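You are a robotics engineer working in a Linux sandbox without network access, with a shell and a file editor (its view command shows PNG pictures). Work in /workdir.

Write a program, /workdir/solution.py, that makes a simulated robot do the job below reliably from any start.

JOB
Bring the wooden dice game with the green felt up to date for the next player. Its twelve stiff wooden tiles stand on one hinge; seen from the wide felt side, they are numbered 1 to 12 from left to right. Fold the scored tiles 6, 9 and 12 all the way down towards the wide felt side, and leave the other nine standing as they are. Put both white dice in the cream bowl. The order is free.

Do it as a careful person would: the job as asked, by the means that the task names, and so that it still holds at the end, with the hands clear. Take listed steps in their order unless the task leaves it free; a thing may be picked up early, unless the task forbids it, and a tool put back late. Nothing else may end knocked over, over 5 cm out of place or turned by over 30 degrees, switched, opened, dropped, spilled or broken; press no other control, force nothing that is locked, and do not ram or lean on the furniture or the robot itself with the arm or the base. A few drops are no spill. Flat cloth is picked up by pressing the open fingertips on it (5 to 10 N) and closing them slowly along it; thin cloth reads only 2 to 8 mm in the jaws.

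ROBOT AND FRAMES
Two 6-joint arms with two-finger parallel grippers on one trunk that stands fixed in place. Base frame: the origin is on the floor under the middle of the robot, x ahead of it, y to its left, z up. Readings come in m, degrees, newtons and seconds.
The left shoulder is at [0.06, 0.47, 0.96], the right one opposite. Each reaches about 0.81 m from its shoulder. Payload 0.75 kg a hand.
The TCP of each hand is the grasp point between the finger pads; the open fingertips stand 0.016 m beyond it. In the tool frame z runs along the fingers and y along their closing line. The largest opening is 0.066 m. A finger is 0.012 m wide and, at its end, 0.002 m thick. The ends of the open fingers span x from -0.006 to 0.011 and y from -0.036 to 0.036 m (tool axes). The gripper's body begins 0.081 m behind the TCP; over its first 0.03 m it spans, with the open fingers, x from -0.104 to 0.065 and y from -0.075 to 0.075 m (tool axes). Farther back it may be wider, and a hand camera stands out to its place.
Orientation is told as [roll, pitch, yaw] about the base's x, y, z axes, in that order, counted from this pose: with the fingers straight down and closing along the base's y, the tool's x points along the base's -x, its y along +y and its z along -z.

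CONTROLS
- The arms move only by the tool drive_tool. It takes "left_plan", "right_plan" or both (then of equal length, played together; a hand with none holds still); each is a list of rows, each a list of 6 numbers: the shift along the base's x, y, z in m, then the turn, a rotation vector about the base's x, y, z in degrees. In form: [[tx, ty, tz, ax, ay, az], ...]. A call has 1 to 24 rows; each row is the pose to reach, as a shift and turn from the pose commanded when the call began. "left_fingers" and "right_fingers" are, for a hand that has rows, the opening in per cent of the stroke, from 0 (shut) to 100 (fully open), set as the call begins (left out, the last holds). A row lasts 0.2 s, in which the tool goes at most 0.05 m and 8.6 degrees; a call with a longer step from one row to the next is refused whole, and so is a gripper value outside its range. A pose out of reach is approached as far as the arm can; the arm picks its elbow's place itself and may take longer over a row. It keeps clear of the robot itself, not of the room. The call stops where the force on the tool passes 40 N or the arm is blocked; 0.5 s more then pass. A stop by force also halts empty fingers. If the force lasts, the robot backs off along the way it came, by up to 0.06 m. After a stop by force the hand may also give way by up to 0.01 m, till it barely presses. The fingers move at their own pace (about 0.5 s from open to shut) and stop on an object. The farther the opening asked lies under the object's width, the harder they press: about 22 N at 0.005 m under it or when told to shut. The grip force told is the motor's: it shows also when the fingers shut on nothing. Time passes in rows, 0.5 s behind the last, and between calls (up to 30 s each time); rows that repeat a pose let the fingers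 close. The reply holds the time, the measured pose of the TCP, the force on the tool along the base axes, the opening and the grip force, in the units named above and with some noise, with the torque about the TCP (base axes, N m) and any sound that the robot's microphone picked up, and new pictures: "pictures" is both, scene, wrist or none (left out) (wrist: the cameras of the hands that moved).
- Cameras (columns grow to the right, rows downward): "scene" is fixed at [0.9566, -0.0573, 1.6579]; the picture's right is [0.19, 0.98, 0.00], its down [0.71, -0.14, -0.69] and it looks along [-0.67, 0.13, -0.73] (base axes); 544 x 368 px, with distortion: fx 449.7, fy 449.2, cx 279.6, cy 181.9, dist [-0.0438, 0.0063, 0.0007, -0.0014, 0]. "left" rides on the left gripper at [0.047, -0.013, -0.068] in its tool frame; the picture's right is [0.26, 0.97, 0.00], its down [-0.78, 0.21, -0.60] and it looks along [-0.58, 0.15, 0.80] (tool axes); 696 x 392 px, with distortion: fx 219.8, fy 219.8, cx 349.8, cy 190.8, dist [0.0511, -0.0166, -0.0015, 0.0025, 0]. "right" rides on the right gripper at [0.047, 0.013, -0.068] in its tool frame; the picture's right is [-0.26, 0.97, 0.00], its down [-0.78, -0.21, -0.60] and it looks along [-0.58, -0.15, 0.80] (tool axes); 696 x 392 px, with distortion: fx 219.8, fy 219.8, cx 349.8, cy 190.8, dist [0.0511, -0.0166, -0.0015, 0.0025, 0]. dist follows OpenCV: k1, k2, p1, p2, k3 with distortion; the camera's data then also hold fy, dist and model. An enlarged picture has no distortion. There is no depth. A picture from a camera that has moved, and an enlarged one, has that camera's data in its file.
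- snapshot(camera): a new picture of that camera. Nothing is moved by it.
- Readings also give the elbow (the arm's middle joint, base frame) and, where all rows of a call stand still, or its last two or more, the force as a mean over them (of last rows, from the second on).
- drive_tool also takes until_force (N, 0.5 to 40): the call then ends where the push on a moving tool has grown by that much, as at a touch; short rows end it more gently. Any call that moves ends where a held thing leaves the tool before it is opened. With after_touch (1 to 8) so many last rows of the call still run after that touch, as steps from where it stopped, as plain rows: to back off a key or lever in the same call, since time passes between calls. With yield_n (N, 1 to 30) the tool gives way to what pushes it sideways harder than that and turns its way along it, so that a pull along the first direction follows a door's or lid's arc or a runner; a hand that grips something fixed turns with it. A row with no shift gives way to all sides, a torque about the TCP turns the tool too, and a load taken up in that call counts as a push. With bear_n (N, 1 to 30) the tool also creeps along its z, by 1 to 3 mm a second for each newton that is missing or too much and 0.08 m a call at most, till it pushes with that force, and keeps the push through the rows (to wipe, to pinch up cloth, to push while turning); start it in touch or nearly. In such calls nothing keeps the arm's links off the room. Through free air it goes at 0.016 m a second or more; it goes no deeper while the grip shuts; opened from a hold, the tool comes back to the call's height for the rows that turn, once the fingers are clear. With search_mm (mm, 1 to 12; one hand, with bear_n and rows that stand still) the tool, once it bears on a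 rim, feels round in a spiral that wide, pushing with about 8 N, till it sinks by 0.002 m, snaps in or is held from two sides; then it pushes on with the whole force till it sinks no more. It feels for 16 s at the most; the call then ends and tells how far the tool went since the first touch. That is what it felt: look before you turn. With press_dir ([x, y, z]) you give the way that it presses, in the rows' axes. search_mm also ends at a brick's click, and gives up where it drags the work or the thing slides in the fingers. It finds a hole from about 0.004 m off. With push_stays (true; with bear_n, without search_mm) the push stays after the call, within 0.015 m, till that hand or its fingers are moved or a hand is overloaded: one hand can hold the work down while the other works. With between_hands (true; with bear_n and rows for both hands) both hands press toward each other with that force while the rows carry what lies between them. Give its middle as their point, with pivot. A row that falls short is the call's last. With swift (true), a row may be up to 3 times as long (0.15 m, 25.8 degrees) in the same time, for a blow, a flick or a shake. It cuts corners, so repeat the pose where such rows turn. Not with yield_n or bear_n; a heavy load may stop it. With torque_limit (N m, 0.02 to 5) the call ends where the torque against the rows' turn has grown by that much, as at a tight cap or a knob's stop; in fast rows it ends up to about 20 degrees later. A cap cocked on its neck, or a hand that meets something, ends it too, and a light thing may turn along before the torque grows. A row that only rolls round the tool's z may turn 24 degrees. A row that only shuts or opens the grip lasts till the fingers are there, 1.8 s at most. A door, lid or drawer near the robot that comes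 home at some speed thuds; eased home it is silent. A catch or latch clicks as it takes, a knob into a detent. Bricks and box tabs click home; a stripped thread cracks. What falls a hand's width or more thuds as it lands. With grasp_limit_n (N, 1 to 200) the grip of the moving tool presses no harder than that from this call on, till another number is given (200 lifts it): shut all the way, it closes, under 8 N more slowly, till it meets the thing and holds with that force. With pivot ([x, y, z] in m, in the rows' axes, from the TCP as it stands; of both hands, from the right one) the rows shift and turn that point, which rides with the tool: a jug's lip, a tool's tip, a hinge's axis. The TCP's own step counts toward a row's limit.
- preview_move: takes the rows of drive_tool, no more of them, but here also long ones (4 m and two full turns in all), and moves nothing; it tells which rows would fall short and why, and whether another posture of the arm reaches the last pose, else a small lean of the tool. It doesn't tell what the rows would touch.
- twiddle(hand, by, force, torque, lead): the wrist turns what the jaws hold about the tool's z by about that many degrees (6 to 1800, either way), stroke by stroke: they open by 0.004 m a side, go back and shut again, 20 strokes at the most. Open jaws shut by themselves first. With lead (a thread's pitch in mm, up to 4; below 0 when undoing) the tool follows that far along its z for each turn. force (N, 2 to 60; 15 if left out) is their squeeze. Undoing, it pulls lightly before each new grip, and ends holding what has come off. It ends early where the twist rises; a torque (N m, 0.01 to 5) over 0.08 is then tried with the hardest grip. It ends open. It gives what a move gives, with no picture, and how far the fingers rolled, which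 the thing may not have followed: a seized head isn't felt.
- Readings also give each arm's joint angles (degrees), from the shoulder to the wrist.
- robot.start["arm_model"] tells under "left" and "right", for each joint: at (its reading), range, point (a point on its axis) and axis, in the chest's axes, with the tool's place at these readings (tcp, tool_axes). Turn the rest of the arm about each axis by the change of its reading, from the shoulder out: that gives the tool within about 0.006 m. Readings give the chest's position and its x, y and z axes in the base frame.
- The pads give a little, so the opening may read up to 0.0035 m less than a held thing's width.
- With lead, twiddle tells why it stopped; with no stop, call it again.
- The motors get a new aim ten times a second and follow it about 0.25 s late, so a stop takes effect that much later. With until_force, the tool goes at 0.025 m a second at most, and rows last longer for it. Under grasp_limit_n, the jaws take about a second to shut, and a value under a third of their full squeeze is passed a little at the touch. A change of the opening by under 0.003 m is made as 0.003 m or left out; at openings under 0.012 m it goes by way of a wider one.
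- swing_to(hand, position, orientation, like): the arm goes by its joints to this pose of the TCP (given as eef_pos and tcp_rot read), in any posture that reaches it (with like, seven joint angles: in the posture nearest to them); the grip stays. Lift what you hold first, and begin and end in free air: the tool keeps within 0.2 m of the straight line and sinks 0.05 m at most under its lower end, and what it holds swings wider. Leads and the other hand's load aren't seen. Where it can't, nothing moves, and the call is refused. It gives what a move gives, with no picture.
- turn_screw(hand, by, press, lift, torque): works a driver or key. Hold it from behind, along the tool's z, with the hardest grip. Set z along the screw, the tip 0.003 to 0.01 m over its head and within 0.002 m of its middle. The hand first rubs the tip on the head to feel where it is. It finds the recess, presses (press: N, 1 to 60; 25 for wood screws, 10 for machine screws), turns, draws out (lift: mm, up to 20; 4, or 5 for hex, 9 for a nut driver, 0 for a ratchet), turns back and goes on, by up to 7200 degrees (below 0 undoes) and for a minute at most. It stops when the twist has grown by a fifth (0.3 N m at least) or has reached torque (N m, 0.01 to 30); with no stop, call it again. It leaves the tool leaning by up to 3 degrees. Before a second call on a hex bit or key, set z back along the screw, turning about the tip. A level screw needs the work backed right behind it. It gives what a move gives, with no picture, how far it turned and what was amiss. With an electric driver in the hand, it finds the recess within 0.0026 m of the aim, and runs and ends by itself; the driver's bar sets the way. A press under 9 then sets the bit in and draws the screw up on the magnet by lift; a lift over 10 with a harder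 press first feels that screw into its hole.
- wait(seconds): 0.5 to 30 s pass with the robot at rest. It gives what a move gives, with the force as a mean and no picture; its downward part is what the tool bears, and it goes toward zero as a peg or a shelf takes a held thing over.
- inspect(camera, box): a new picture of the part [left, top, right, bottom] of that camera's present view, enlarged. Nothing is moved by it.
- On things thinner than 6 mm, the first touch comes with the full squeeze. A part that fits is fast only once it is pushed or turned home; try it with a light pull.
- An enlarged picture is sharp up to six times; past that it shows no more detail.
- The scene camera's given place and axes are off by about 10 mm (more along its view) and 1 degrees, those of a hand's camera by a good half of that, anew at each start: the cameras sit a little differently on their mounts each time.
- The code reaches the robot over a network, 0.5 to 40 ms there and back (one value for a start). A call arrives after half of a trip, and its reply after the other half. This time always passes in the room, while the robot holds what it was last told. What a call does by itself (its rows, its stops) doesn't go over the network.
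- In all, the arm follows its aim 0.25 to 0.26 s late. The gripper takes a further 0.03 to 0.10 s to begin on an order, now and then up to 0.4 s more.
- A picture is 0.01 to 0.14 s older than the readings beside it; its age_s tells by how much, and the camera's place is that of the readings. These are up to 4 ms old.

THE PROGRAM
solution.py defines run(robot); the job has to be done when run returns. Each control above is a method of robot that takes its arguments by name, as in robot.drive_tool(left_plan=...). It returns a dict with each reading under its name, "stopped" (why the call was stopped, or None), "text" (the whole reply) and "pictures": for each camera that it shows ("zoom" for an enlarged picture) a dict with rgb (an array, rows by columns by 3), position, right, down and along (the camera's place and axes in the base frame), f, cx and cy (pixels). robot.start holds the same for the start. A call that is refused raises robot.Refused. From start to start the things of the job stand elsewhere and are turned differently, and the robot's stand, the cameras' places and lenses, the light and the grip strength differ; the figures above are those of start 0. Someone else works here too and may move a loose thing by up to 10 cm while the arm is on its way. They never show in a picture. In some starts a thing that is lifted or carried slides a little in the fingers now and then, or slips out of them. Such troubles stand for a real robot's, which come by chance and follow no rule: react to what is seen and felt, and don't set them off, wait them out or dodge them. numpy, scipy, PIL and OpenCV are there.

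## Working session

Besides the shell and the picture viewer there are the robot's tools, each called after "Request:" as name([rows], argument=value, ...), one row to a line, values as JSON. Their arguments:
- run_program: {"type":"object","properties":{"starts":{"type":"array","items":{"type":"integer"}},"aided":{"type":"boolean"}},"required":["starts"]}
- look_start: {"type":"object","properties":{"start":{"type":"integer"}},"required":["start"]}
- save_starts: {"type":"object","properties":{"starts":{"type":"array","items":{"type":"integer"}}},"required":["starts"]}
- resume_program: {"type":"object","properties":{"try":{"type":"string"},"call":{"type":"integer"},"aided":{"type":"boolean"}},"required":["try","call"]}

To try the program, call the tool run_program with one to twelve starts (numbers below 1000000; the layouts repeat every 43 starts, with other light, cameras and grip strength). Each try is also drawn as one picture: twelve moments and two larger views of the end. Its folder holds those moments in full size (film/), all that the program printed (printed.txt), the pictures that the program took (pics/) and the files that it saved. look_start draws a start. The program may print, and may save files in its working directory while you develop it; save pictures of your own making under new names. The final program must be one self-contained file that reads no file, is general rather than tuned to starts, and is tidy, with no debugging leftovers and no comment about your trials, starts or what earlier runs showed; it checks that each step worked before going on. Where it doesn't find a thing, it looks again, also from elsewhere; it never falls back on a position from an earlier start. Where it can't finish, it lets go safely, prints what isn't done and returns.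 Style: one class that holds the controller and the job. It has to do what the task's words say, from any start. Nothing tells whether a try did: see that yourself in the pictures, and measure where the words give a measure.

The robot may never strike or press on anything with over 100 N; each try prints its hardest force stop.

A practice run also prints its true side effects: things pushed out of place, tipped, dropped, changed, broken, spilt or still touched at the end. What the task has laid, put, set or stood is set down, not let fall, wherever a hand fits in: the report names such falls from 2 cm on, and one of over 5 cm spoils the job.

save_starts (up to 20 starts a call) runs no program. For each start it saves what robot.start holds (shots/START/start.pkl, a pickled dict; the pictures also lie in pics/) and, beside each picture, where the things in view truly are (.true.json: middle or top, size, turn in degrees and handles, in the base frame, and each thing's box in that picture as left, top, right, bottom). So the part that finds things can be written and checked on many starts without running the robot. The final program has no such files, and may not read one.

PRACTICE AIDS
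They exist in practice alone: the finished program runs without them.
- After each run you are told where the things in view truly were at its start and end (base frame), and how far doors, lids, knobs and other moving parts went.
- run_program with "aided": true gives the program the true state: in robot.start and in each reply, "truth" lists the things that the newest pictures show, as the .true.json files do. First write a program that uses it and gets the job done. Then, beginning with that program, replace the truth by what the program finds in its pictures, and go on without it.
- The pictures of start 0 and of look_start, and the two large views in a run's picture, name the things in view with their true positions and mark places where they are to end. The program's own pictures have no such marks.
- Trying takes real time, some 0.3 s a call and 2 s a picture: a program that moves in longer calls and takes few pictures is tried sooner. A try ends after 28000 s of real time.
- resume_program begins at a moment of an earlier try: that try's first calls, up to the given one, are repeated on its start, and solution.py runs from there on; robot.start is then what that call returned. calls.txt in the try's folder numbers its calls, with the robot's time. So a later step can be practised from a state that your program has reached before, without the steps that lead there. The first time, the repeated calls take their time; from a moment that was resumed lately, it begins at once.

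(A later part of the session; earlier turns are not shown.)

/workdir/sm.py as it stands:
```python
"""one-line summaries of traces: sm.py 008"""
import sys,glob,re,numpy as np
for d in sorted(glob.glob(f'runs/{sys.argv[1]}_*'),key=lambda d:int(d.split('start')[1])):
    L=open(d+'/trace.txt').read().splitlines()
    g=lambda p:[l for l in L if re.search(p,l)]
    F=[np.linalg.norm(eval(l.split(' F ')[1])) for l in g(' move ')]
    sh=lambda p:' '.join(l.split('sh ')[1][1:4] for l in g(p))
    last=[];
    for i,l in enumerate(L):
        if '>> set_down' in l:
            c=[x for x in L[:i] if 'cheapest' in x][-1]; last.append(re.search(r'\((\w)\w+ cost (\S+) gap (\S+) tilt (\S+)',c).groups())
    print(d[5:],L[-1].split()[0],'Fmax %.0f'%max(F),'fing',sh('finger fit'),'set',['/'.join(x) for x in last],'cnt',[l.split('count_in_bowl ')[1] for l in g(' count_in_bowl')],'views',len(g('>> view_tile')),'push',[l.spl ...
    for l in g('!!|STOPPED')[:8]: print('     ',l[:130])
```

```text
truly, at the start (base frame, m): number twelve tile middle [0.47, -0.14, 0.967], turned to -0.0 degrees (shut 0.0, open 120.0); number nine tile middle [0.47, -0.218, 0.967], turned to -0.0 degrees (shut 0.0, open 120.0); number six tile middle [0.47, -0.296, 0.967], turned to -0.0 degrees (shut 0.0, open 120.0); dice middle [0.318, -0.039, 0.928], turned 155.0 degrees; bowl middle [0.566, 0.069, 0.951], turned -108.0 degrees; dice middle [0.34, 0.228, 0.928], turned 6.0 degrees; number five tile middle [0.47, -0.322, 0.967], turned to -0.0 degrees (shut 0.0, open 120.0); number seven tile middle [0.47, -0.27, 0.967], turned to -0.0 degrees (shut 0.0, open 120.0); number four tile middle [0.47, -0.348, 0.967], turned to -0.0 degrees (shut 0.0, open 120.0); number eight tile middle [0.47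, -0.244, 0.967], turned to -0.0 degrees (shut 0.0, open 120.0); number three tile middle [0.47, -0.374, 0.967], turned to -0.0 degrees (shut 0.0, open 120.0); number two tile middle [0.47, -0.4, 0.967], turned to -0.0 degrees (shut 0.0, open 120.0); number ten tile middle [0.47, -0.192, 0.967], turned to -0.0 degrees (shut 0.0, open 120.0); number one tile middle [0.47, -0.426, 0.967], turned to -0.0 degrees (shut 0.0, open 120.0); number eleven tile middle [0.47, -0.166, 0.967], turned to -0.0 degrees (shut 0.0, open 120.0); dice game middle [0.547, -0.283, 0.937], turned 90.0 degrees
truly, at the end (base frame, m): number twelve tile middle [0.497, -0.14, 0.944], turned to 120.0 degrees (shut 0.0, open 120.0); number nine tile middle [0.497, -0.218, 0.944], turned to 120.0 degrees (shut 0.0, open 120.0); number six tile middle [0.497, -0.296, 0.944], turned to 120.0 degrees (shut 0.0, open 120.0); dice middle [0.569, 0.057, 0.935], turned 153.0 degrees; bowl middle [0.565, 0.07, 0.951], turned -107.0 degrees; dice middle [0.551, 0.084, 0.935], turned -33.0 degrees; number one tile middle [0.47, -0.426, 0.967], turned to -0.0 degrees (shut 0.0, open 120.0); number two tile middle [0.47, -0.4, 0.967], turned to -0.0 degrees (shut 0.0, open 120.0); number three tile middle [0.47, -0.374, 0.967], turned to -0.0 degrees (shut 0.0, open 120.0); number four tile middle [0.47, -0.348, 0.967], turned to -0.0 degrees (shut 0.0, open 120.0); number five tile middle [0.47, -0.322, 0.967], turned to -0.0 degrees (shut 0.0, open 120.0); number seven tile middle [0.47, -0.27, 0.967], turned to -0.0 degrees (shut 0.0, open 120.0); number eight tile middle [0.47, -0.244, 0.967], turned to -0.0 degrees (shut 0.0, open 120.0); number ten tile middle [0.47, -0.192, 0.967], turned to -0.0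 degrees (shut 0.0, open 120.0); dice game middle [0.547, -0.283, 0.937], turned 90.0 degrees; number eleven tile middle [0.47, -0.166, 0.967], turned to -0.0 degrees (shut 0.0, open 120.0)
truly, parts that move: number twelve tile turns from 0 (shut) to 120 (open) degrees: -0 at the start, -0 to 120 on the way, 120 at the end; number nine tile turns from 0 (shut) to 120 (open) degrees: -0 at the start, -0 to 120 on the way, 120 at the end; number six tile turns from 0 (shut) to 120 (open) degrees: -0 at the start, -0 to 120 on the way, 120 at the end; number five tile turns from 0 (shut) to 120 (open) degrees: -0 at the start, -0 to -0 on the way, -0 at the end; number seven tile turns from 0 (shut) to 120 (open) degrees: -0 at the start, -0 to -0 on the way, -0 at the end; number four tile turns from 0 (shut) to 120 (open) degrees: -0 at the start, -0 to -0 on the way, -0 at the end; number eight tile turns from 0 (shut) to 120 (open) degrees: -0 at the start, -0 to -0 on the way, -0 at the end; number three tile turns from 0 (shut) to 120 (open) degrees: -0 at the start, -0 to -0 on the way, -0 at the end
Done.

start 140: the program ran to its end; ended at 215 s after 210 calls; force stops 0; side effects: none; picture: runs/023_start140/film.png
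truly, at the start (base frame, m): number twelve tile middle [0.523, -0.08, 0.967], turned to -0.0 degrees (shut 0.0, open 120.0); number nine tile middle [0.523, -0.158, 0.967], turned to -0.0 degrees (shut 0.0, open 120.0); number six tile middle [0.523, -0.236, 0.967], turned to -0.0 degrees (shut 0.0, open 120.0); dice middle [0.513, 0.066, 0.928], turned -27.0 degrees; bowl middle [0.62, 0.192, 0.951], turned 113.0 degrees; dice middle [0.467, 0.05, 0.928], turned 147.0 degrees; number eight tile middle [0.523, -0.184, 0.967], turned to -0.0 degrees (shut 0.0, open 120.0); number seven tile middle [0.523, -0.21, 0.967], turned to -0.0 degrees (shut 0.0, open 120.0); number ten tile middle [0.523, -0.132, 0.967], turned to -0.0 degrees (shut 0.0, open 120.0); number eleven tile middle [0.523, -0.106, 0.967], turned to -0.0 degrees (shut 0.0, open 120.0); number five tile middle [0.523, -0.262, 0.967], turned to -0.0 degrees (shut 0.0, open 120.0); number four tile middle [0.523, -0.288, 0.967], turned to -0.0 degrees (shut 0.0, open 120.0); number three tile middle [0.523, -0.314, 0.967], turned to -0.0 degrees (shut 0.0, open 120.0); number two tile middle [0.523, -0.34, 0.967], turned to -0.0 degrees (shut 0.0, open 120.0); number one tile middle [0.523, -0.366, 0.967], turned to -0.0 degrees (shut 0.0, open 120.0); dice game middle [0.6, -0.223, 0.937], turned 90.0 degrees
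truly, at the end (base frame, m): number twelve tile middle [0.55, -0.08, 0.944], turned to 120.0 degrees (shut 0.0, open 120.0); number nine tile middle [0.55, -0.158, 0.944], turned to 120.0 degrees (shut 0.0, open 120.0); number six tile middle [0.55, -0.236, 0.944], turned to 120.0 degrees (shut 0.0, open 120.0); dice middle [0.635, 0.185, 0.935], turned -75.0 degrees; bowl middle [0.62, 0.192, 0.951], turned 113.0 degrees; dice middle [0.608, 0.199, 0.935], turned 151.0 degrees; number one tile middle [0.523, -0.366, 0.967], turned to -0.0 degrees (shut 0.0, open 120.0); number two tile middle [0.523, -0.34, 0.967], turned to -0.0 degrees (shut 0.0, open 120.0); number three tile middle [0.523, -0.314, 0.967], turned to -0.0 degrees (shut 0.0, open 120.0); number four tile middle [0.523, -0.288, 0.967], turned to -0.0 degrees (shut 0.0, open 120.0); number five tile middle [0.523, -0.262, 0.967], turned to -0.0 degrees (shut 0.0, open 120.0); number seven tile middle [0.523, -0.21, 0.967], turned to -0.0 degrees (shut 0.0, open 120.0); number eight tile middle [0.523, -0.184, 0.967], turned to -0.0 degrees (shut 0.0, open 120.0)
truly, parts that move: number twelve tile turns from 0 (shut) to 120 (open) degrees: -0 at the start, -0 to 120 on the way, 120 at the end; number nine tile turns from 0 (shut) to 120 (open) degrees: -0 at the start, -0 to 120 on the way, 120 at the end; number six tile turns from 0 (shut) to 120 (open) degrees: -0 at the start, -0 to 120 on the way, 120 at the end; number eight tile turns from 0 (shut) to 120 (open) degrees: -0 at the start, -0 to -0 on the way, -0 at the end; number seven tile turns from 0 (shut) to 120 (open) degrees: -0 at the start, -0 to -0 on the way, -0 at the end; number ten tile turns from 0 (shut) to 120 (open)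 degrees: -0 at the start, -0 to -0 on the way, -0 at the end; number eleven tile turns from 0 (shut) to 120 (open) degrees: -0 at the start, -0 to -0 on the way, -0 at the end; number five tile turns from 0 (shut) to 120 (open) degrees: -0 at the start, -0 to -0 on the way, -0 at the end
Trouble: the die is not where it was seen
Done.

start 143: the program ran to its end; ended at 181 s after 165 calls; force stops 0; side effects: none; picture: runs/023_start143/film.png
truly, at the start (base frame, m): number twelve tile middle [0.473, -0.065, 0.967], turned to -0.0 degrees (shut 0.0, open 120.0); number nine tile middle [0.473, -0.143, 0.967], turned to -0.0 degrees (shut 0.0, open 120.0); number six tile middle [0.473, -0.221, 0.967], turned to -0.0 degrees (shut 0.0, open 120.0); dice middle [0.378, -0.092, 0.928], turned 91.0 degrees; bowl middle [0.566, 0.182, 0.951], turned 128.0 degrees; dice middle [0.358, 0.073, 0.928], turned 132.0 degrees; number seven tile middle [0.473, -0.195, 0.967], turned to -0.0 degrees (shut 0.0, open 120.0); number eight tile middle [0.473, -0.169, 0.967], turned to -0.0 degrees (shut 0.0, open 120.0); number five tile middle [0.473, -0.247, 0.967], turned to -0.0 degrees (shut 0.0, open 120.0); number ten tile middle [0.473, -0.117, 0.967], turned to -0.0 degrees (shut 0.0, open 120.0); number four tile middle [0.473, -0.273, 0.967], turned to -0.0 degrees (shut 0.0, open 120.0); number eleven tile middle [0.473, -0.091, 0.967], turned to -0.0 degrees (shut 0.0, open 120.0); number three tile middle [0.473, -0.299, 0.967], turned to -0.0 degrees (shut 0.0, open 120.0); number two tile middle [0.473, -0.325, 0.967], turned to -0.0 degrees (shut 0.0, open 120.0); number one tile middle [0.473, -0.351, 0.967], turned to -0.0 degrees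 (shut 0.0, open 120.0); dice game middle [0.55, -0.208, 0.937], turned 90.0 degrees
truly, at the end (base frame, m): number twelve tile middle [0.5, -0.065, 0.944], turned to 120.0 degrees (shut 0.0, open 120.0); number nine tile middle [0.5, -0.143, 0.944], turned to 120.0 degrees (shut 0.0, open 120.0); number six tile middle [0.5, -0.221, 0.944], turned to 120.0 degrees (shut 0.0, open 120.0); dice middle [0.578, 0.176, 0.935], turned -47.0 degrees; bowl middle [0.566, 0.182, 0.951], turned 128.0 degrees; dice middle [0.562, 0.187, 0.935], turned 134.0 degrees; number one tile middle [0.473, -0.351, 0.967], turned to -0.0 degrees (shut 0.0, open 120.0); number two tile middle [0.473, -0.325, 0.967], turned to -0.0 degrees (shut 0.0, open 120.0); number three tile middle [0.473, -0.299, 0.967], turned to -0.0 degrees (shut 0.0, open 120.0); number four tile middle [0.473, -0.273, 0.967], turned to -0.0 degrees (shut 0.0, open 120.0); number five tile middle [0.473, -0.247, 0.967], turned to -0.0 degrees (shut 0.0, open 120.0); number seven tile middle [0.473, -0.195, 0.967], turned to -0.0 degrees (shut 0.0, open 120.0); number eight tile middle [0.473, -0.169, 0.967], turned to -0.0 degrees (shut 0.0, open 120.0); dice game middle [0.55, -0.208, 0.937], turned 90.0 degrees; number ten tile middle [0.473, -0.117, 0.967], turned to -0.0 degrees (shut 0.0, open 120.0)
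truly, parts that move: number twelve tile turns from 0 (shut) to 120 (open) degrees: -0 at the start, -0 to 120 on the way, 120 at the end; number nine tile turns from 0 (shut) to 120 (open) degrees: -0 at the start, -0 to 120 on the way, 120 at the end; number six tile turns from 0 (shut) to 120 (open) degrees: -0 at the start, -0 to 120 on the way, 120 at the end; number seven tile turns from 0 (shut) to 120 (open) degrees: -0 at the start, -0 to -0 on the way, -0 at the end; number eight tile turns from 0 (shut) to 120 (open) degrees: -0 at the start, -0 to -0 on the way, -0 at the end; number five tile turns from 0 (shut) to 120 (open) degrees: -0 at the start, -0 to -0 on the way, -0 at the end; number ten tile turns from 0 (shut) to 120 (open) degrees: -0 at the start, -0 to -0 on the way, -0 at the end; number four tile turns from 0 (shut) to 120 (open) degrees: -0 at the start, -0 to -0 on the way, -0 at the end
Done.

start 144: the program ran to its end; ended at 237 s after 202 calls; force stops 0; side effects: none; picture: runs/023_start144/film.png
truly, at the start (base frame, m): number twelve tile middle [0.436, -0.09, 0.967], turned to -0.0 degrees (shut 0.0, open 120.0); number nine tile middle [0.436, -0.168, 0.967], turned to -0.0 degrees (shut 0.0, open 120.0); number six tile middle [0.436, -0.246, 0.967], turned to -0.0 degrees (shut 0.0, open 120.0); dice middle [0.369, 0.064, 0.928], turned 92.0 degrees; bowl middle [0.557, 0.021, 0.951], turned 91.0 degrees; dice middle [0.434, 0.243, 0.928], turned -3.0 degrees; number eight tile middle [0.436, -0.194, 0.967], turned to -0.0 degrees (shut 0.0, open 120.0); number seven tile middle [0.436, -0.22, 0.967], turned to -0.0 degrees (shut 0.0, open 120.0); number ten tile middle [0.436, -0.142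, 0.967], turned to -0.0 degrees (shut 0.0, open 120.0); number five tile middle [0.436, -0.272, 0.967], turned to -0.0 degrees (shut 0.0, open 120.0); number eleven tile middle [0.436, -0.116, 0.967], turned to -0.0 degrees (shut 0.0, open 120.0); number four tile middle [0.436, -0.298, 0.967], turned to -0.0 degrees (shut 0.0, open 120.0); number three tile middle [0.436, -0.324, 0.967], turned to -0.0 degrees (shut 0.0, open 120.0); number two tile middle [0.436, -0.35, 0.967], turned to -0.0 degrees (shut 0.0, open 120.0); number one tile middle [0.436, -0.376, 0.967], turned to -0.0 degrees (shut 0.0, open 120.0); dice game middle [0.513, -0.233, 0.937], turned 90.0 degrees
truly, at the end (base frame, m): number twelve tile middle [0.463, -0.09, 0.944], turned to 120.0 degrees (shut 0.0, open 120.0); number nine tile middle [0.463, -0.168, 0.944], turned to 120.0 degrees (shut 0.0, open 120.0); number six tile middle [0.463, -0.246, 0.944], turned to 120.0 degrees (shut 0.0, open 120.0); dice middle [0.57, 0.009, 0.935], turned 126.0 degrees; bowl middle [0.557, 0.021, 0.951], turned 91.0 degrees; dice middle [0.554, 0.019, 0.935], turned 42.0 degrees; number one tile middle [0.436, -0.376, 0.967], turned to -0.0 degrees (shut 0.0, open 120.0); number two tile middle [0.436, -0.35, 0.967], turned to -0.0 degrees (shut 0.0, open 120.0); number three tile middle [0.436, -0.324, 0.967], turned to -0.0 degrees (shut 0.0, open 120.0); number four tile middle [0.436, -0.298, 0.967], turned to -0.0 degrees (shut 0.0, open 120.0); number five tile middle [0.436, -0.272, 0.967], turned to -0.0 degrees (shut 0.0, open 120.0); number seven tile middle [0.436, -0.22, 0.967], turned to -0.0 degrees (shut 0.0, open 120.0); number eight tile middle [0.436, -0.194, 0.967], turned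 to -0.0 degrees (shut 0.0, open 120.0); dice game middle [0.513, -0.233, 0.937], turned 90.0 degrees; number ten tile middle [0.436, -0.142, 0.967], turned to -0.0 degrees (shut 0.0, open 120.0); number eleven tile middle [0.436, -0.116, 0.967], turned to -0.0 degrees (shut 0.0, open 120.0)
truly, parts that move: number twelve tile turns from 0 (shut) to 120 (open) degrees: -0 at the start, -0 to 120 on the way, 120 at the end; number nine tile turns from 0 (shut) to 120 (open) degrees: -0 at the start, -0 to 120 on the way, 120 at the end; number six tile turns from 0 (shut) to 120 (open) degrees: -0 at the start, -0 to 120 on the way, 120 at the end; number eight tile turns from 0 (shut) to 120 (open) degrees: -0 at the start, -0 to -0 on the way, -0 at the end; number seven tile turns from 0 (shut) to 120 (open) degrees: -0 at the start, -0 to -0 on the way, -0 at the end; number ten tile turns from 0 (shut) to 120 (open) degrees: -0 at the start, -0 to -0 on the way, -0 at the end; number five tile turns from 0 (shut) to 120 (open) degrees: -0 at the start, -0 to -0 on the way, -0 at the end; number eleven tile turns from 0 (shut) to 120 (open) degrees: -0 at the start, -0 to -0 on the way, -0 at the end
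Trouble: the die is not where it was seen
Trouble: the die is not where it was seen
Done.

start 147: the program ran to its end; ended at 248 s after 229 calls; force stops 0; side effects: none; picture: runs/023_start147/film.png
truly, at the start (base frame, m): number twelve tile middle [0.473, -0.149, 0.967], turned to -0.0 degrees (shut 0.0, open 120.0); number nine tile middle [0.473, -0.227, 0.967], turned to -0.0 degrees (shut 0.0, open 120.0); number six tile middle [0.473, -0.305, 0.967], turned to -0.0 degrees (shut 0.0, open 120.0); dice middle [0.4, 0.037, 0.928], turned -36.0 degrees; bowl middle [0.545, -0.014, 0.951], turned 68.0 degrees; dice middle [0.515, 0.112, 0.928], turned -160.0 degrees; number ten tile middle [0.473, -0.201, 0.967], turned to -0.0 degrees (shut 0.0, open 120.0); number eight tile middle [0.473, -0.253, 0.967], turned to -0.0 degrees (shut 0.0, open 120.0); number eleven tile middle [0.473, -0.175, 0.967], turned to -0.0 degrees (shut 0.0, open 120.0); number seven tile middle [0.473, -0.279, 0.967], turned to -0.0 degrees (shut 0.0, open 120.0); number five tile middle [0.473, -0.331, 0.967], turned to -0.0 degrees (shut 0.0, open 120.0); number four tile middle [0.473, -0.357, 0.967], turned to -0.0 degrees (shut 0.0, open 120.0); number three tile middle [0.473, -0.383, 0.967], turned to -0.0 degrees (shut 0.0, open 120.0); number two tile middle [0.473, -0.409, 0.967], turned to -0.0 degrees (shut 0.0, open 120.0); number one tile middle [0.473, -0.435, 0.967], turned to -0.0 degrees (shut 0.0, open 120.0); dice game middle [0.55, -0.292, 0.937], turned 90.0 degrees
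truly, at the end (base frame, m): number twelve tile middle [0.5, -0.149, 0.944], turned to 120.0 degrees (shut 0.0, open 120.0); number nine tile middle [0.5, -0.227, 0.944], turned to 120.0 degrees (shut 0.0, open 120.0); number six tile middle [0.5, -0.305, 0.944], turned to 120.0 degrees (shut 0.0, open 120.0); dice middle [0.563, -0.003, 0.935], turned -57.0 degrees; bowl middle [0.543, -0.015, 0.951], turned 66.0 degrees; dice middle [0.545, -0.035, 0.935], turned -137.0 degrees; number one tile middle [0.473, -0.435, 0.967], turned to -0.0 degrees (shut 0.0, open 120.0); number two tile middle [0.473, -0.409, 0.967], turned to -0.0 degrees (shut 0.0, open 120.0); number three tile middle [0.473, -0.383, 0.967], turned to -0.0 degrees (shut 0.0, open 120.0); number four tile middle [0.473, -0.357, 0.967], turned to -0.0 degrees (shut 0.0, open 120.0); number five tile middle [0.473, -0.331, 0.967], turned to -0.0 degrees (shut 0.0, open 120.0); number seven tile middle [0.473, -0.279, 0.967], turned to -0.0 degrees (shut 0.0, open 120.0); number eight tile middle [0.473, -0.253, 0.967], turned to -0.0 degrees (shut 0.0, open 120.0); number ten tile middle [0.473, -0.201, 0.967], turned to -0.0 degrees (shut 0.0, open 120.0); dice game middle [0.55, -0.292, 0.937], turned 90.0 degrees; number eleven tile middle [0.473, -0.175, 0.967], turned to -0.0 degrees (shut 0.0, open 120.0)
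truly, parts that move: number twelve tile turns from 0 (shut) to 120 (open) degrees: -0 at the start, -0 to 120 on the way, 120 at the end; number nine tile turns from 0 (shut) to 120 (open) degrees: -0 at the start, -0 to 120 on the way, 120 at the end; number six tile turns from 0 (shut) to 120 (open) degrees: -0 at the start, -0 to 120 on the way, 120 at the end; number ten tile turns from 0 (shut) to 120 (open) degrees: -0 at the start, -0 to -0 on the way, -0 at the end; number eight tile turns from 0 (shut) to 120 (open) degrees: -0 at the start, -0 to -0 on the way, -0 at the end; number eleven tile turns from 0 (shut) to 120 (open) degrees: -0 at the start, -0 to -0 on the way, -0 at the end; number seven tile turns from 0 (shut) to 120 (open) degrees: -0 at the start, -0 to -0 on the way, -0 at the end; number five tile turns from 0 (shut) to 120 (open) degrees: -0 at the start, -0 to -0 on the way, -0 at the end
Trouble: no way into the bowl is found
Done.

start 154: the program ran to its end; ended at 188 s after 178 calls; force stops 0; side effects: none; picture: runs/023_start154/film.png
truly, at the start (base frame, m): number twelve tile middle [0.508, -0.09, 0.967], turned to -0.0 degrees (shut 0.0, open 120.0); number nine tile middle [0.508, -0.168, 0.967], turned to -0.0 degrees (shut 0.0, open 120.0); number six tile middle [0.508, -0.246, 0.967], turned to -0.0 degrees (shut 0.0, open 120.0); dice middle [0.425, -0.118, 0.928], turned -156.0 degrees; bowl middle [0.53, 0.18, 0.951], turned 0.0 degrees; dice middle [0.458, 0.051, 0.928], turned 21.0 degrees; number eight tile middle [0.508, -0.194, 0.967], turned to -0.0 degrees (shut 0.0, open 120.0); number seven tile middle [0.508, -0.22, 0.967], turned to -0.0 degrees (shut 0.0, open 120.0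); number ten tile middle [0.508, -0.142, 0.967], turned to -0.0 degrees (shut 0.0, open 120.0); number five tile middle [0.508, -0.272, 0.967], turned to -0.0 degrees (shut 0.0, open 120.0); number eleven tile middle [0.508, -0.116, 0.967], turned to -0.0 degrees (shut 0.0, open 120.0); number four tile middle [0.508, -0.298, 0.967], turned to -0.0 degrees (shut 0.0, open 120.0); number three tile middle [0.508, -0.324, 0.967], turned to -0.0 degrees (shut 0.0, open 120.0); number two tile middle [0.508, -0.35, 0.967], turned to -0.0 degrees (shut 0.0, open 120.0); number one tile middle [0.508, -0.376, 0.967], turned to -0.0 degrees (shut 0.0, open 120.0); dice game middle [0.585, -0.233, 0.937], turned 90.0 degrees
truly, at the end (base frame, m): number twelve tile middle [0.535, -0.09, 0.944], turned to 120.0 degrees (shut 0.0, open 120.0); number nine tile middle [0.535, -0.168, 0.944], turned to 120.0 degrees (shut 0.0, open 120.0); number six tile middle [0.535, -0.246, 0.944], turned to 120.0 degrees (shut 0.0, open 120.0); dice middle [0.516, 0.188, 0.935], turned -122.0 degrees; bowl middle [0.53, 0.18, 0.951], turned 0.0 degrees; dice middle [0.542, 0.172, 0.935], turned 58.0 degrees; number one tile middle [0.508, -0.376, 0.967], turned to -0.0 degrees (shut 0.0, open 120.0); number two tile middle [0.508, -0.35, 0.967], turned to -0.0 degrees (shut 0.0, open 120.0); number three tile middle [0.508, -0.324, 0.967], turned to -0.0 degrees (shut 0.0, open 120.0); number four tile middle [0.508, -0.298, 0.967], turned to -0.0 degrees (shut 0.0, open 120.0); number five tile middle [0.508, -0.272, 0.967], turned to -0.0 degrees (shut 0.0, open 120.0); number seven tile middle [0.508, -0.22, 0.967], turned to -0.0 degrees (shut 0.0, open 120.0); number eight tile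 middle [0.508, -0.194, 0.967], turned to -0.0 degrees (shut 0.0, open 120.0); number ten tile middle [0.508, -0.142, 0.967], turned to -0.0 degrees (shut 0.0, open 120.0); dice game middle [0.585, -0.233, 0.937], turned 90.0 degrees
truly, parts that move: number twelve tile turns from 0 (shut) to 120 (open) degrees: -0 at the start, -0 to 120 on the way, 120 at the end; number nine tile turns from 0 (shut) to 120 (open) degrees: -0 at the start, -0 to 120 on the way, 120 at the end; number six tile turns from 0 (shut) to 120 (open) degrees: -0 at the start, -0 to 120 on the way, 120 at the end; number eight tile turns from 0 (shut) to 120 (open) degrees: -0 at the start, -0 to -0 on the way, -0 at the end; number seven tile turns from 0 (shut) to 120 (open) degrees: -0 at the start, -0 to -0 on the way, -0 at the end; number ten tile turns from 0 (shut) to 120 (open) degrees: -0 at the start, -0 to -0 on the way, -0 at the end; number five tile turns from 0 (shut) to 120 (open) degrees: -0 at the start, -0 to -0 on the way, -0 at the end; number eleven tile turns from 0 (shut) to 120 (open) degrees: -0 at the start, -0 to -0 on the way, -0 at the end
Done.
```

```bash
cd /workdir; python3 sm.py 023 | cut -c1-200; awk '/>> put_in_bowl/{p=1} /count_in_bowl|!! put_in/{print; p=0} p' runs/023_start147/trace.txt | grep -v steer | cut -c1-150 | head -90
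```

```text
023_start131 190/52 Fmax 35 fing .00 .85 set ['l/14.5/0.0/45', 'l/24.5/0.0/42'] cnt ['1 -> 1', '2 -> 2'] views 6 push ['12', '9', '6'] failfit b2 g0 d1 reads 6
023_start133 191/55 Fmax 33 fing .00 .93 set ['l/0.6/0.0/9', 'l/3.5/0.0/12'] cnt ['1 -> 1', '2 -> 2'] views 5 push ['12', '9', '6'] failfit b1 g0 d5 reads 5
      39/16 !! pick RuntimeError('the die is not where it was seen')
023_start134 173/44 Fmax 34 fing .00 .91 set ['l/1.3/0.0/18', 'l/3.5/0.0/21'] cnt ['1 -> 1', '2 -> 2'] views 5 push ['12', '9', '6'] failfit b0 g0 d0 reads 5
023_start135 175/47 Fmax 34 fing .00 .94 set ['l/3.7/0.0/27', 'l/6.5/0.0/21'] cnt ['1 -> 1', '2 -> 2'] views 6 push ['12', '9', '6'] failfit b0 g0 d2 reads 6
023_start136 185/60 Fmax 31 fing .96 .97 set ['l/0.4/0.0/6', 'l/1.5/0.0/12'] cnt ['1 -> 1', '2 -> 2'] views 5 push ['12', '9', '6'] failfit b0 g0 d15 reads 5
023_start137 183/53 Fmax 34 fing .00 .88 set ['l/0.9/0.0/12', 'l/2.1/0.0/18'] cnt ['1 -> 1', '2 -> 2'] views 5 push ['12', '9', '6'] failfit b0 g0 d3 reads 6
      71/27 !! pick RuntimeError('the die is not where it was seen')
023_start138 166/43 Fmax 31 fing .00 .00 set ['l/3.6/0.0/27', 'l/6.0/0.0/21'] cnt ['1 -> 1', '2 -> 2'] views 5 push ['12', '9', '6'] failfit b0 g0 d0 reads 5
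023_start140 210/65 Fmax 33 fing .00 .97 set ['l/2.4/0.0/24', 'l/4.4/0.0/21'] cnt ['1 -> 1', '2 -> 2'] views 6 push ['12', '9', '6'] failfit b5 g0 d8 reads 6
      54/21 !! pick RuntimeError('the die is not where it was seen')
023_start143 165/46 Fmax 31 fing .00 .87 set ['l/0.9/0.0/15', 'l/3.9/0.0/21'] cnt ['1 -> 1', '2 -> 2'] views 5 push ['12', '9', '6'] failfit b0 g0 d3 reads 5
023_start144 202/60 Fmax 34 fing .00 .94 set ['l/5.8/0.0/33', 'l/7.4/0.0/27'] cnt ['1 -> 1', '2 -> 2'] views 5 push ['12', '9', '6'] failfit b0 g0 d9 reads 5
      75/27 !! pick RuntimeError('the die is not where it was seen')
      87/34 !! pick RuntimeError('the die is not where it was seen')
023_start147 229/68 Fmax 33 fing .99 .93 set ['r/5.6/0.0/30', 'l/4.4/0.0/16', 'l/10.0/0.0/36'] cnt ['1 -> 1', '2 -> 2'] views 5 push ['12', '9', '6'] failfit b6 g0 d6 reads 5
      103/37 !! put_in_bowl RuntimeError('no way into the bowl is found')
023_start154 178/53 Fmax 33 fing .00 .94 set ['l/0.6/0.0/9', 'l/1.3/0.0/15'] cnt ['1 -> 1', '2 -> 2'] views 6 push ['12', '9', '6'] failfit b0 g0 d7 reads 6
40/14 >> put_in_bowl right
40/14 cheapest plan(right cost 5.7 gap 0.0 tilt 33 head 43 end [0.5517, -0.0087, 0.9418])
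41/14 move right [0.5068, -0.0508, 1.0366] err [-2.1, -1.4, -0.3] el 55 F [13.0, 13.0, 7.0]
43/15     rim_ou fit([0.5436, -0.0151, 0.9179] yaw 0 skew [0.8, 0.2, 0.0] n 86 sh 0.98)
43/15 fit_bowl right True [0.5436, -0.0151, 0.9179]
44/16 pips_in_bowl []
44/16 cheapest plan(right cost 5.6 gap 0.0 tilt 30 head 43 end [0.5532, -0.0138, 0.941])
45/16 move right [0.513, -0.0516, 1.0366] err [0.6, 0.1, -1.9] el 46 F [-20.0, -18.0, -10.0]
46/16 move right [0.5273, -0.0382, 1.0026] err [-0.6, -0.4, 1.2] el 45 F [-11.0, -10.0, -1.0]
48/17     rim_ou fit([0.5436, -0.0153, 0.9177] yaw 0 skew [-0.1, -0.2, 0.0] n 47 sh 0.85)
48/17 fit_bowl right True [0.5436, -0.0153, 0.9177]
50/17 move right [0.546, -0.0209, 0.9581] err [0.1, -0.5, -0.3] el 38 F [-23.0, -22.0, -7.0]
50/17 >> set_down right [0.5533, -0.014, 0.9408]
51/17 move right [0.5533, -0.014, 0.9408] err [0.1, 0.4, -0.3] el 36 F [-22.0, -20.0, -6.0]
52/17 grip right 0.024 0.0238
53/17 move right [0.5161, -0.0475, 1.0366] err [1.5, 1.5, -1.6] el 42 F [0.0, -1.0, -8.0]
55/17 move right [0.5035, -0.053, 1.0477] err [-2.9, -0.6, 2.2] el 42 F [4.0, 3.0, -0.0]
56/17 grip right 0.066 0.0659
58/18     rim_ou fit([0.5443, -0.0167, 0.9188] yaw 0 skew [-0.1, 0.1, -0.0] n 112 sh 0.94)
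58/18 fit_bowl right True [0.5443, -0.0167, 0.9188]
59/19 pips_in_bowl [[5, 6], [8, 2], [6, 5], [11, -2], [23, 2], [19, 17], [30, 14]]
59/19 count_in_bowl 1 -> 1
83/27 >> put_in_bowl left
83/27 cheapest plan(left cost 8.3 gap 0.0 tilt 36 head -45 end [0.5518, -0.0243, 0.9461])
84/27 move left [0.5055, 0.0223, 1.0366] err [-1.0, 1.0, -4.0] el 54 F [3.0, -1.0, 7.0]
86/28     rim_ou fit([0.5469, -0.0104, 0.9146] yaw -0 skew [-2.3, 2.6, 0.0] n 48 sh 0.55)
86/28     rim_ou fit([0.5398, -0.001, 0.9329] yaw 0 skew [3.3, -0.1, -0.0] n 40 sh 0.57)
86/28     rim_ou fit([0.5449, -0.0065, 0.9155] yaw -0 skew [-0.8, 3.3, 0.0] n 32 sh 0.59)
86/28     rim_ou fit([0.5469, -0.0108, 0.9142] yaw -0 skew [-2.4, 2.3, 0.0] n 48 sh 0.56)
86/28 fit_bowl left False [0.5443, -0.0167, 0.9188]
87/29     rim_ou fit([0.5499, -0.0205, 0.9335] yaw 0 skew [0.3, 0.1, -0.0] n 120 sh 1.00)
87/29 fit_bowl scene True [0.5499, -0.0205, 0.9335]
87/29 cheapest plan(left cost 12.5 gap 0.0 tilt 39 head -45 end [0.5575, -0.0282, 0.961])
88/29 move left [0.5143, 0.0151, 1.0366] err [-0.0, 1.0, -2.4] el 54 F [-10.0, 8.0, -0.0]
90/30     rim_ou fit([0.5544, -0.0213, 0.9337] yaw 0 skew [0.1, 0.5, 0.0] n 10 sh 0.15)
90/30     rim_ou fit([0.5486, -0.0183, 0.9123] yaw -0 skew [-1.1, 1.4, 0.0] n 47 sh 0.63)
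90/30     rim_ou fit([0.541, -0.0067, 0.9148] yaw -0 skew [-0.3, 1.3, 0.0] n 26 sh 0.70)
90/30 fit_bowl left False [0.5499, -0.0205, 0.9335]
91/31     rim_ou fit([0.5504, -0.0237, 0.9291] yaw -0 skew [0.7, 0.1, -0.0] n 117 sh 1.00)
91/31 fit_bowl scene True [0.5504, -0.0237, 0.9291]
91/31 cheapest plan(left cost 13.3 gap 0.0 tilt 45 head -45 end [0.5583, -0.0316, 0.9569])
92/31 move left [0.5021, 0.0249, 1.0366] err [1.4, -0.9, 4.7] el 69 F [16.0, -16.0, 4.0]
94/32     rim_ou fit([0.5548, -0.0227, 0.9292] yaw -0 skew [0.0, -0.2, 0.0] n 9 sh 0.12)
94/32     rim_ou fit([0.5521, -0.0112, 0.9125] yaw 0 skew [-2.1, 2.2, 0.0] n 54 sh 0.65)
94/32     rim_ou fit([0.546, -0.0013, 0.9151] yaw 0 skew [-2.5, 2.6, 0.0] n 42 sh 0.68)
94/32     rim_ou fit([0.5438, -0.0023, 0.9138] yaw 0 skew [-2.0, 1.6, 0.0] n 31 sh 0.56)
94/32 fit_bowl left False [0.5504, -0.0237, 0.9291]
95/33     rim_ou fit([0.5501, -0.0201, 0.9337] yaw 0 skew [0.3, 0.1, 0.0] n 118 sh 0.98)
95/33 fit_bowl scene True [0.5501, -0.0201, 0.9337]
95/33 cheapest plan(left cost 12.4 gap 0.0 tilt 39 head -45 end [0.5578, -0.0277, 0.9612])
96/33 move left [0.5146, 0.0154, 1.0366] err [0.9, -0.7, 0.1] el 55 F [-17.0, 17.0, -8.0]
98/34     rim_ou fit([0.5558, -0.0211, 0.932] yaw -0 skew [0.2, 0.6, 0.0] n 10 sh 0.15)
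98/34     rim_ou fit([0.549, -0.0182, 0.9121] yaw -0 skew [-0.8, 1.7, 0.0] n 49 sh 0.65)
98/34     rim_ou fit([0.5404, -0.0062, 0.9136] yaw 0 skew [-0.4, 1.0, 0.0] n 24 sh 0.73)
98/34 fit_bowl left False [0.5501, -0.0201, 0.9337]
99/35     rim_ou fit([0.5503, -0.0236, 0.929] yaw -0 skew [0.7, 0.1, -0.0] n 116 sh 0.98)
99/35 fit_bowl scene True [0.5503, -0.0236, 0.929]
99/35 cheapest plan(left cost 13.3 gap 0.0 tilt 45 head -45 end [0.5582, -0.0315, 0.9568])
100/35 move left [0.502, 0.0251, 1.0366] err [-1.1, -0.6, -0.2] el 70 F [17.0, -17.0, 3.0]
102/36     rim_ou fit([0.5538, -0.0215, 0.9283] yaw -0 skew [0.5, -0.2, 0.0] n 13 sh 0.19)
102/36     rim_ou fit([0.5519, -0.0084, 0.9131] yaw -0 skew [-2.8, 2.8, 0.0] n 59 sh 0.69)
102/36     rim_ou fit([0.5521, -0.0096, 0.9124] yaw 0 skew [-2.7, 2.5, 0.0] n 57 sh 0.67)
102/36 fit_bowl left False [0.5503, -0.0236, 0.929]
103/37     rim_ou fit([0.5498, -0.02, 0.9338] yaw 0 skew [0.3, 0.1, -0.0] n 119 sh 0.99)
103/37 fit_bowl scene True [0.5498, -0.02, 0.9338]
103/37 cheapest plan(left cost 12.3 gap 0.0 tilt 39 head -45 end [0.5575, -0.0277, 0.9613])
103/37 !! put_in_bowl RuntimeError('no way into the bowl is found')
144/52 >> put_in_bowl left
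144/52 cheapest plan(left cost 6.4 gap 0.0 tilt 33 head -45 end [0.5458, -0.0129, 0.9415])
146/52 move left [0.502, 0.0306, 1.0366] err [0.6, -0.6, 2.1] el 52 F [-20.0, 16.0, -9.0]
148/53     rim_ou fit([0.5328, -0.005, 0.9227] yaw 0 skew [2.0, -2.5, -0.0] n 32 sh 0.46)
148/53     rim_ou fit([0.5465, -0.0051, 0.9212] yaw 0 skew [0.3, 0.7, 0.0] n 80 sh 0.95)
148/53 fit_bowl left True [0.5465, -0.0051, 0.9212]
149/54 pips_in_bowl [[7, 22], [7, 19], [13, 23], [20, 24], [13, 16], [21, 20], [20, 10], [31, 8]]
149/54 cheapest plan(left cost 10.0 gap 0.0 tilt 36 head -44 end [0.5486, -0.0229, 0.9485])
149/54 move left [0.5028, 0.0218, 1.0366] err [-0.0, 8.2, 2.1] el 52 F [-17.0, 15.0, -8.0]
150/54 move left [0.5205, 0.0045, 1.0026] err [0.6, 1.4, -2.0] el 48 F [-16.0, 17.0, -5.0]
152/55     rim_ou fit([0.5478, -0.0043, 0.9203] yaw 0 skew [-0.1, -0.2, 0.0] n 53 sh 0.98)
152/55 fit_bowl left True [0.5478, -0.0043, 0.9203]
153/55 move left [0.5415, -0.0139, 0.9638] err [-1.3, 0.7, -2.5] el 42 F [-19.0, 19.0, -4.0]
153/55 >> set_down left [0.5499, -0.0221, 0.9476]
154/55 move left [0.5499, -0.0221, 0.9476] err [-1.2, 0.2, -0.9] el 35 F [-22.0, 21.0, -5.0]
155/55 grip left 0.024 0.0238
156/55 move left [0.5175, 0.0098, 1.0366] err [1.2, -2.3, -0.5] el 40 F [23.0, -21.0, 6.0]
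157/55 move left [0.5084, 0.0341, 1.0503] err [1.3, -0.6, 2.3] el 42 F [22.0, -21.0, 7.0]
158/55 grip left 0.066 0.0659
160/56     rim_ou fit([0.5433, -0.0064, 0.9212] yaw 0 skew [-0.1, 0.0, -0.0] n 101 sh 1.00)
160/56 fit_bowl left True [0.5433, -0.0064, 0.9212]
161/57 pips_in_bowl [[-5, -7], [8, 19], [2, -7], [-6, -17], [14, 23], [16, 25], [13, 16], [23, 23], [20, 20], 
161/57 count_in_bowl 2 -> 2
```

```bash
cd /workdir; ls; wc -l core.py; cat mk.sh
```

```text
__pycache__
an1.py
body.py
bw.pkl
bw.py
bw2.pkl
bw2.py
bw3.py
calls.py
cb.pkl
cb.py
core.py
core_v1.py
core_v2.py
core_v3.py
core_v4.py
core_v5.py
core_v6.py
dev.py
ds.pkl
ds.py
ds2.pkl
ds2.py
ds3.py
ed.py
fing.py
fing2.py
game.py
kin.py
m_scene0.png
m_scene1.png
m_scene2.png
mk.sh
mounts.pkl
nud.py
nud2.py
ob.py
ob2.py
oc.py
od.py
offl.py
og.py
om.py
ov.py
pics
plans.py
plans2.py
plans3.py
plans4.py
play.pkl
play.py
play2.py
play3.py
play4.py
play5.py
play6.py
pv.py
py
runs
rv.py
shots
slack.py
sm.py
solution.py
start0
summ.py
sy.py
ta.py
tail.py
tb.py
tb2.py
tr.py
v1.png
v2.png
vis.py
x1.py
x2.py
x3.py
x4.py
x5.py
1268 core.py
#!/bin/bash
# mk.sh dev [extra.py] | final
if [ "$1" = final ]; then cp core.py solution.py; else cat core.py $2 tail.py > solution.py; fi
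python3 -m py_compile solution.py
```

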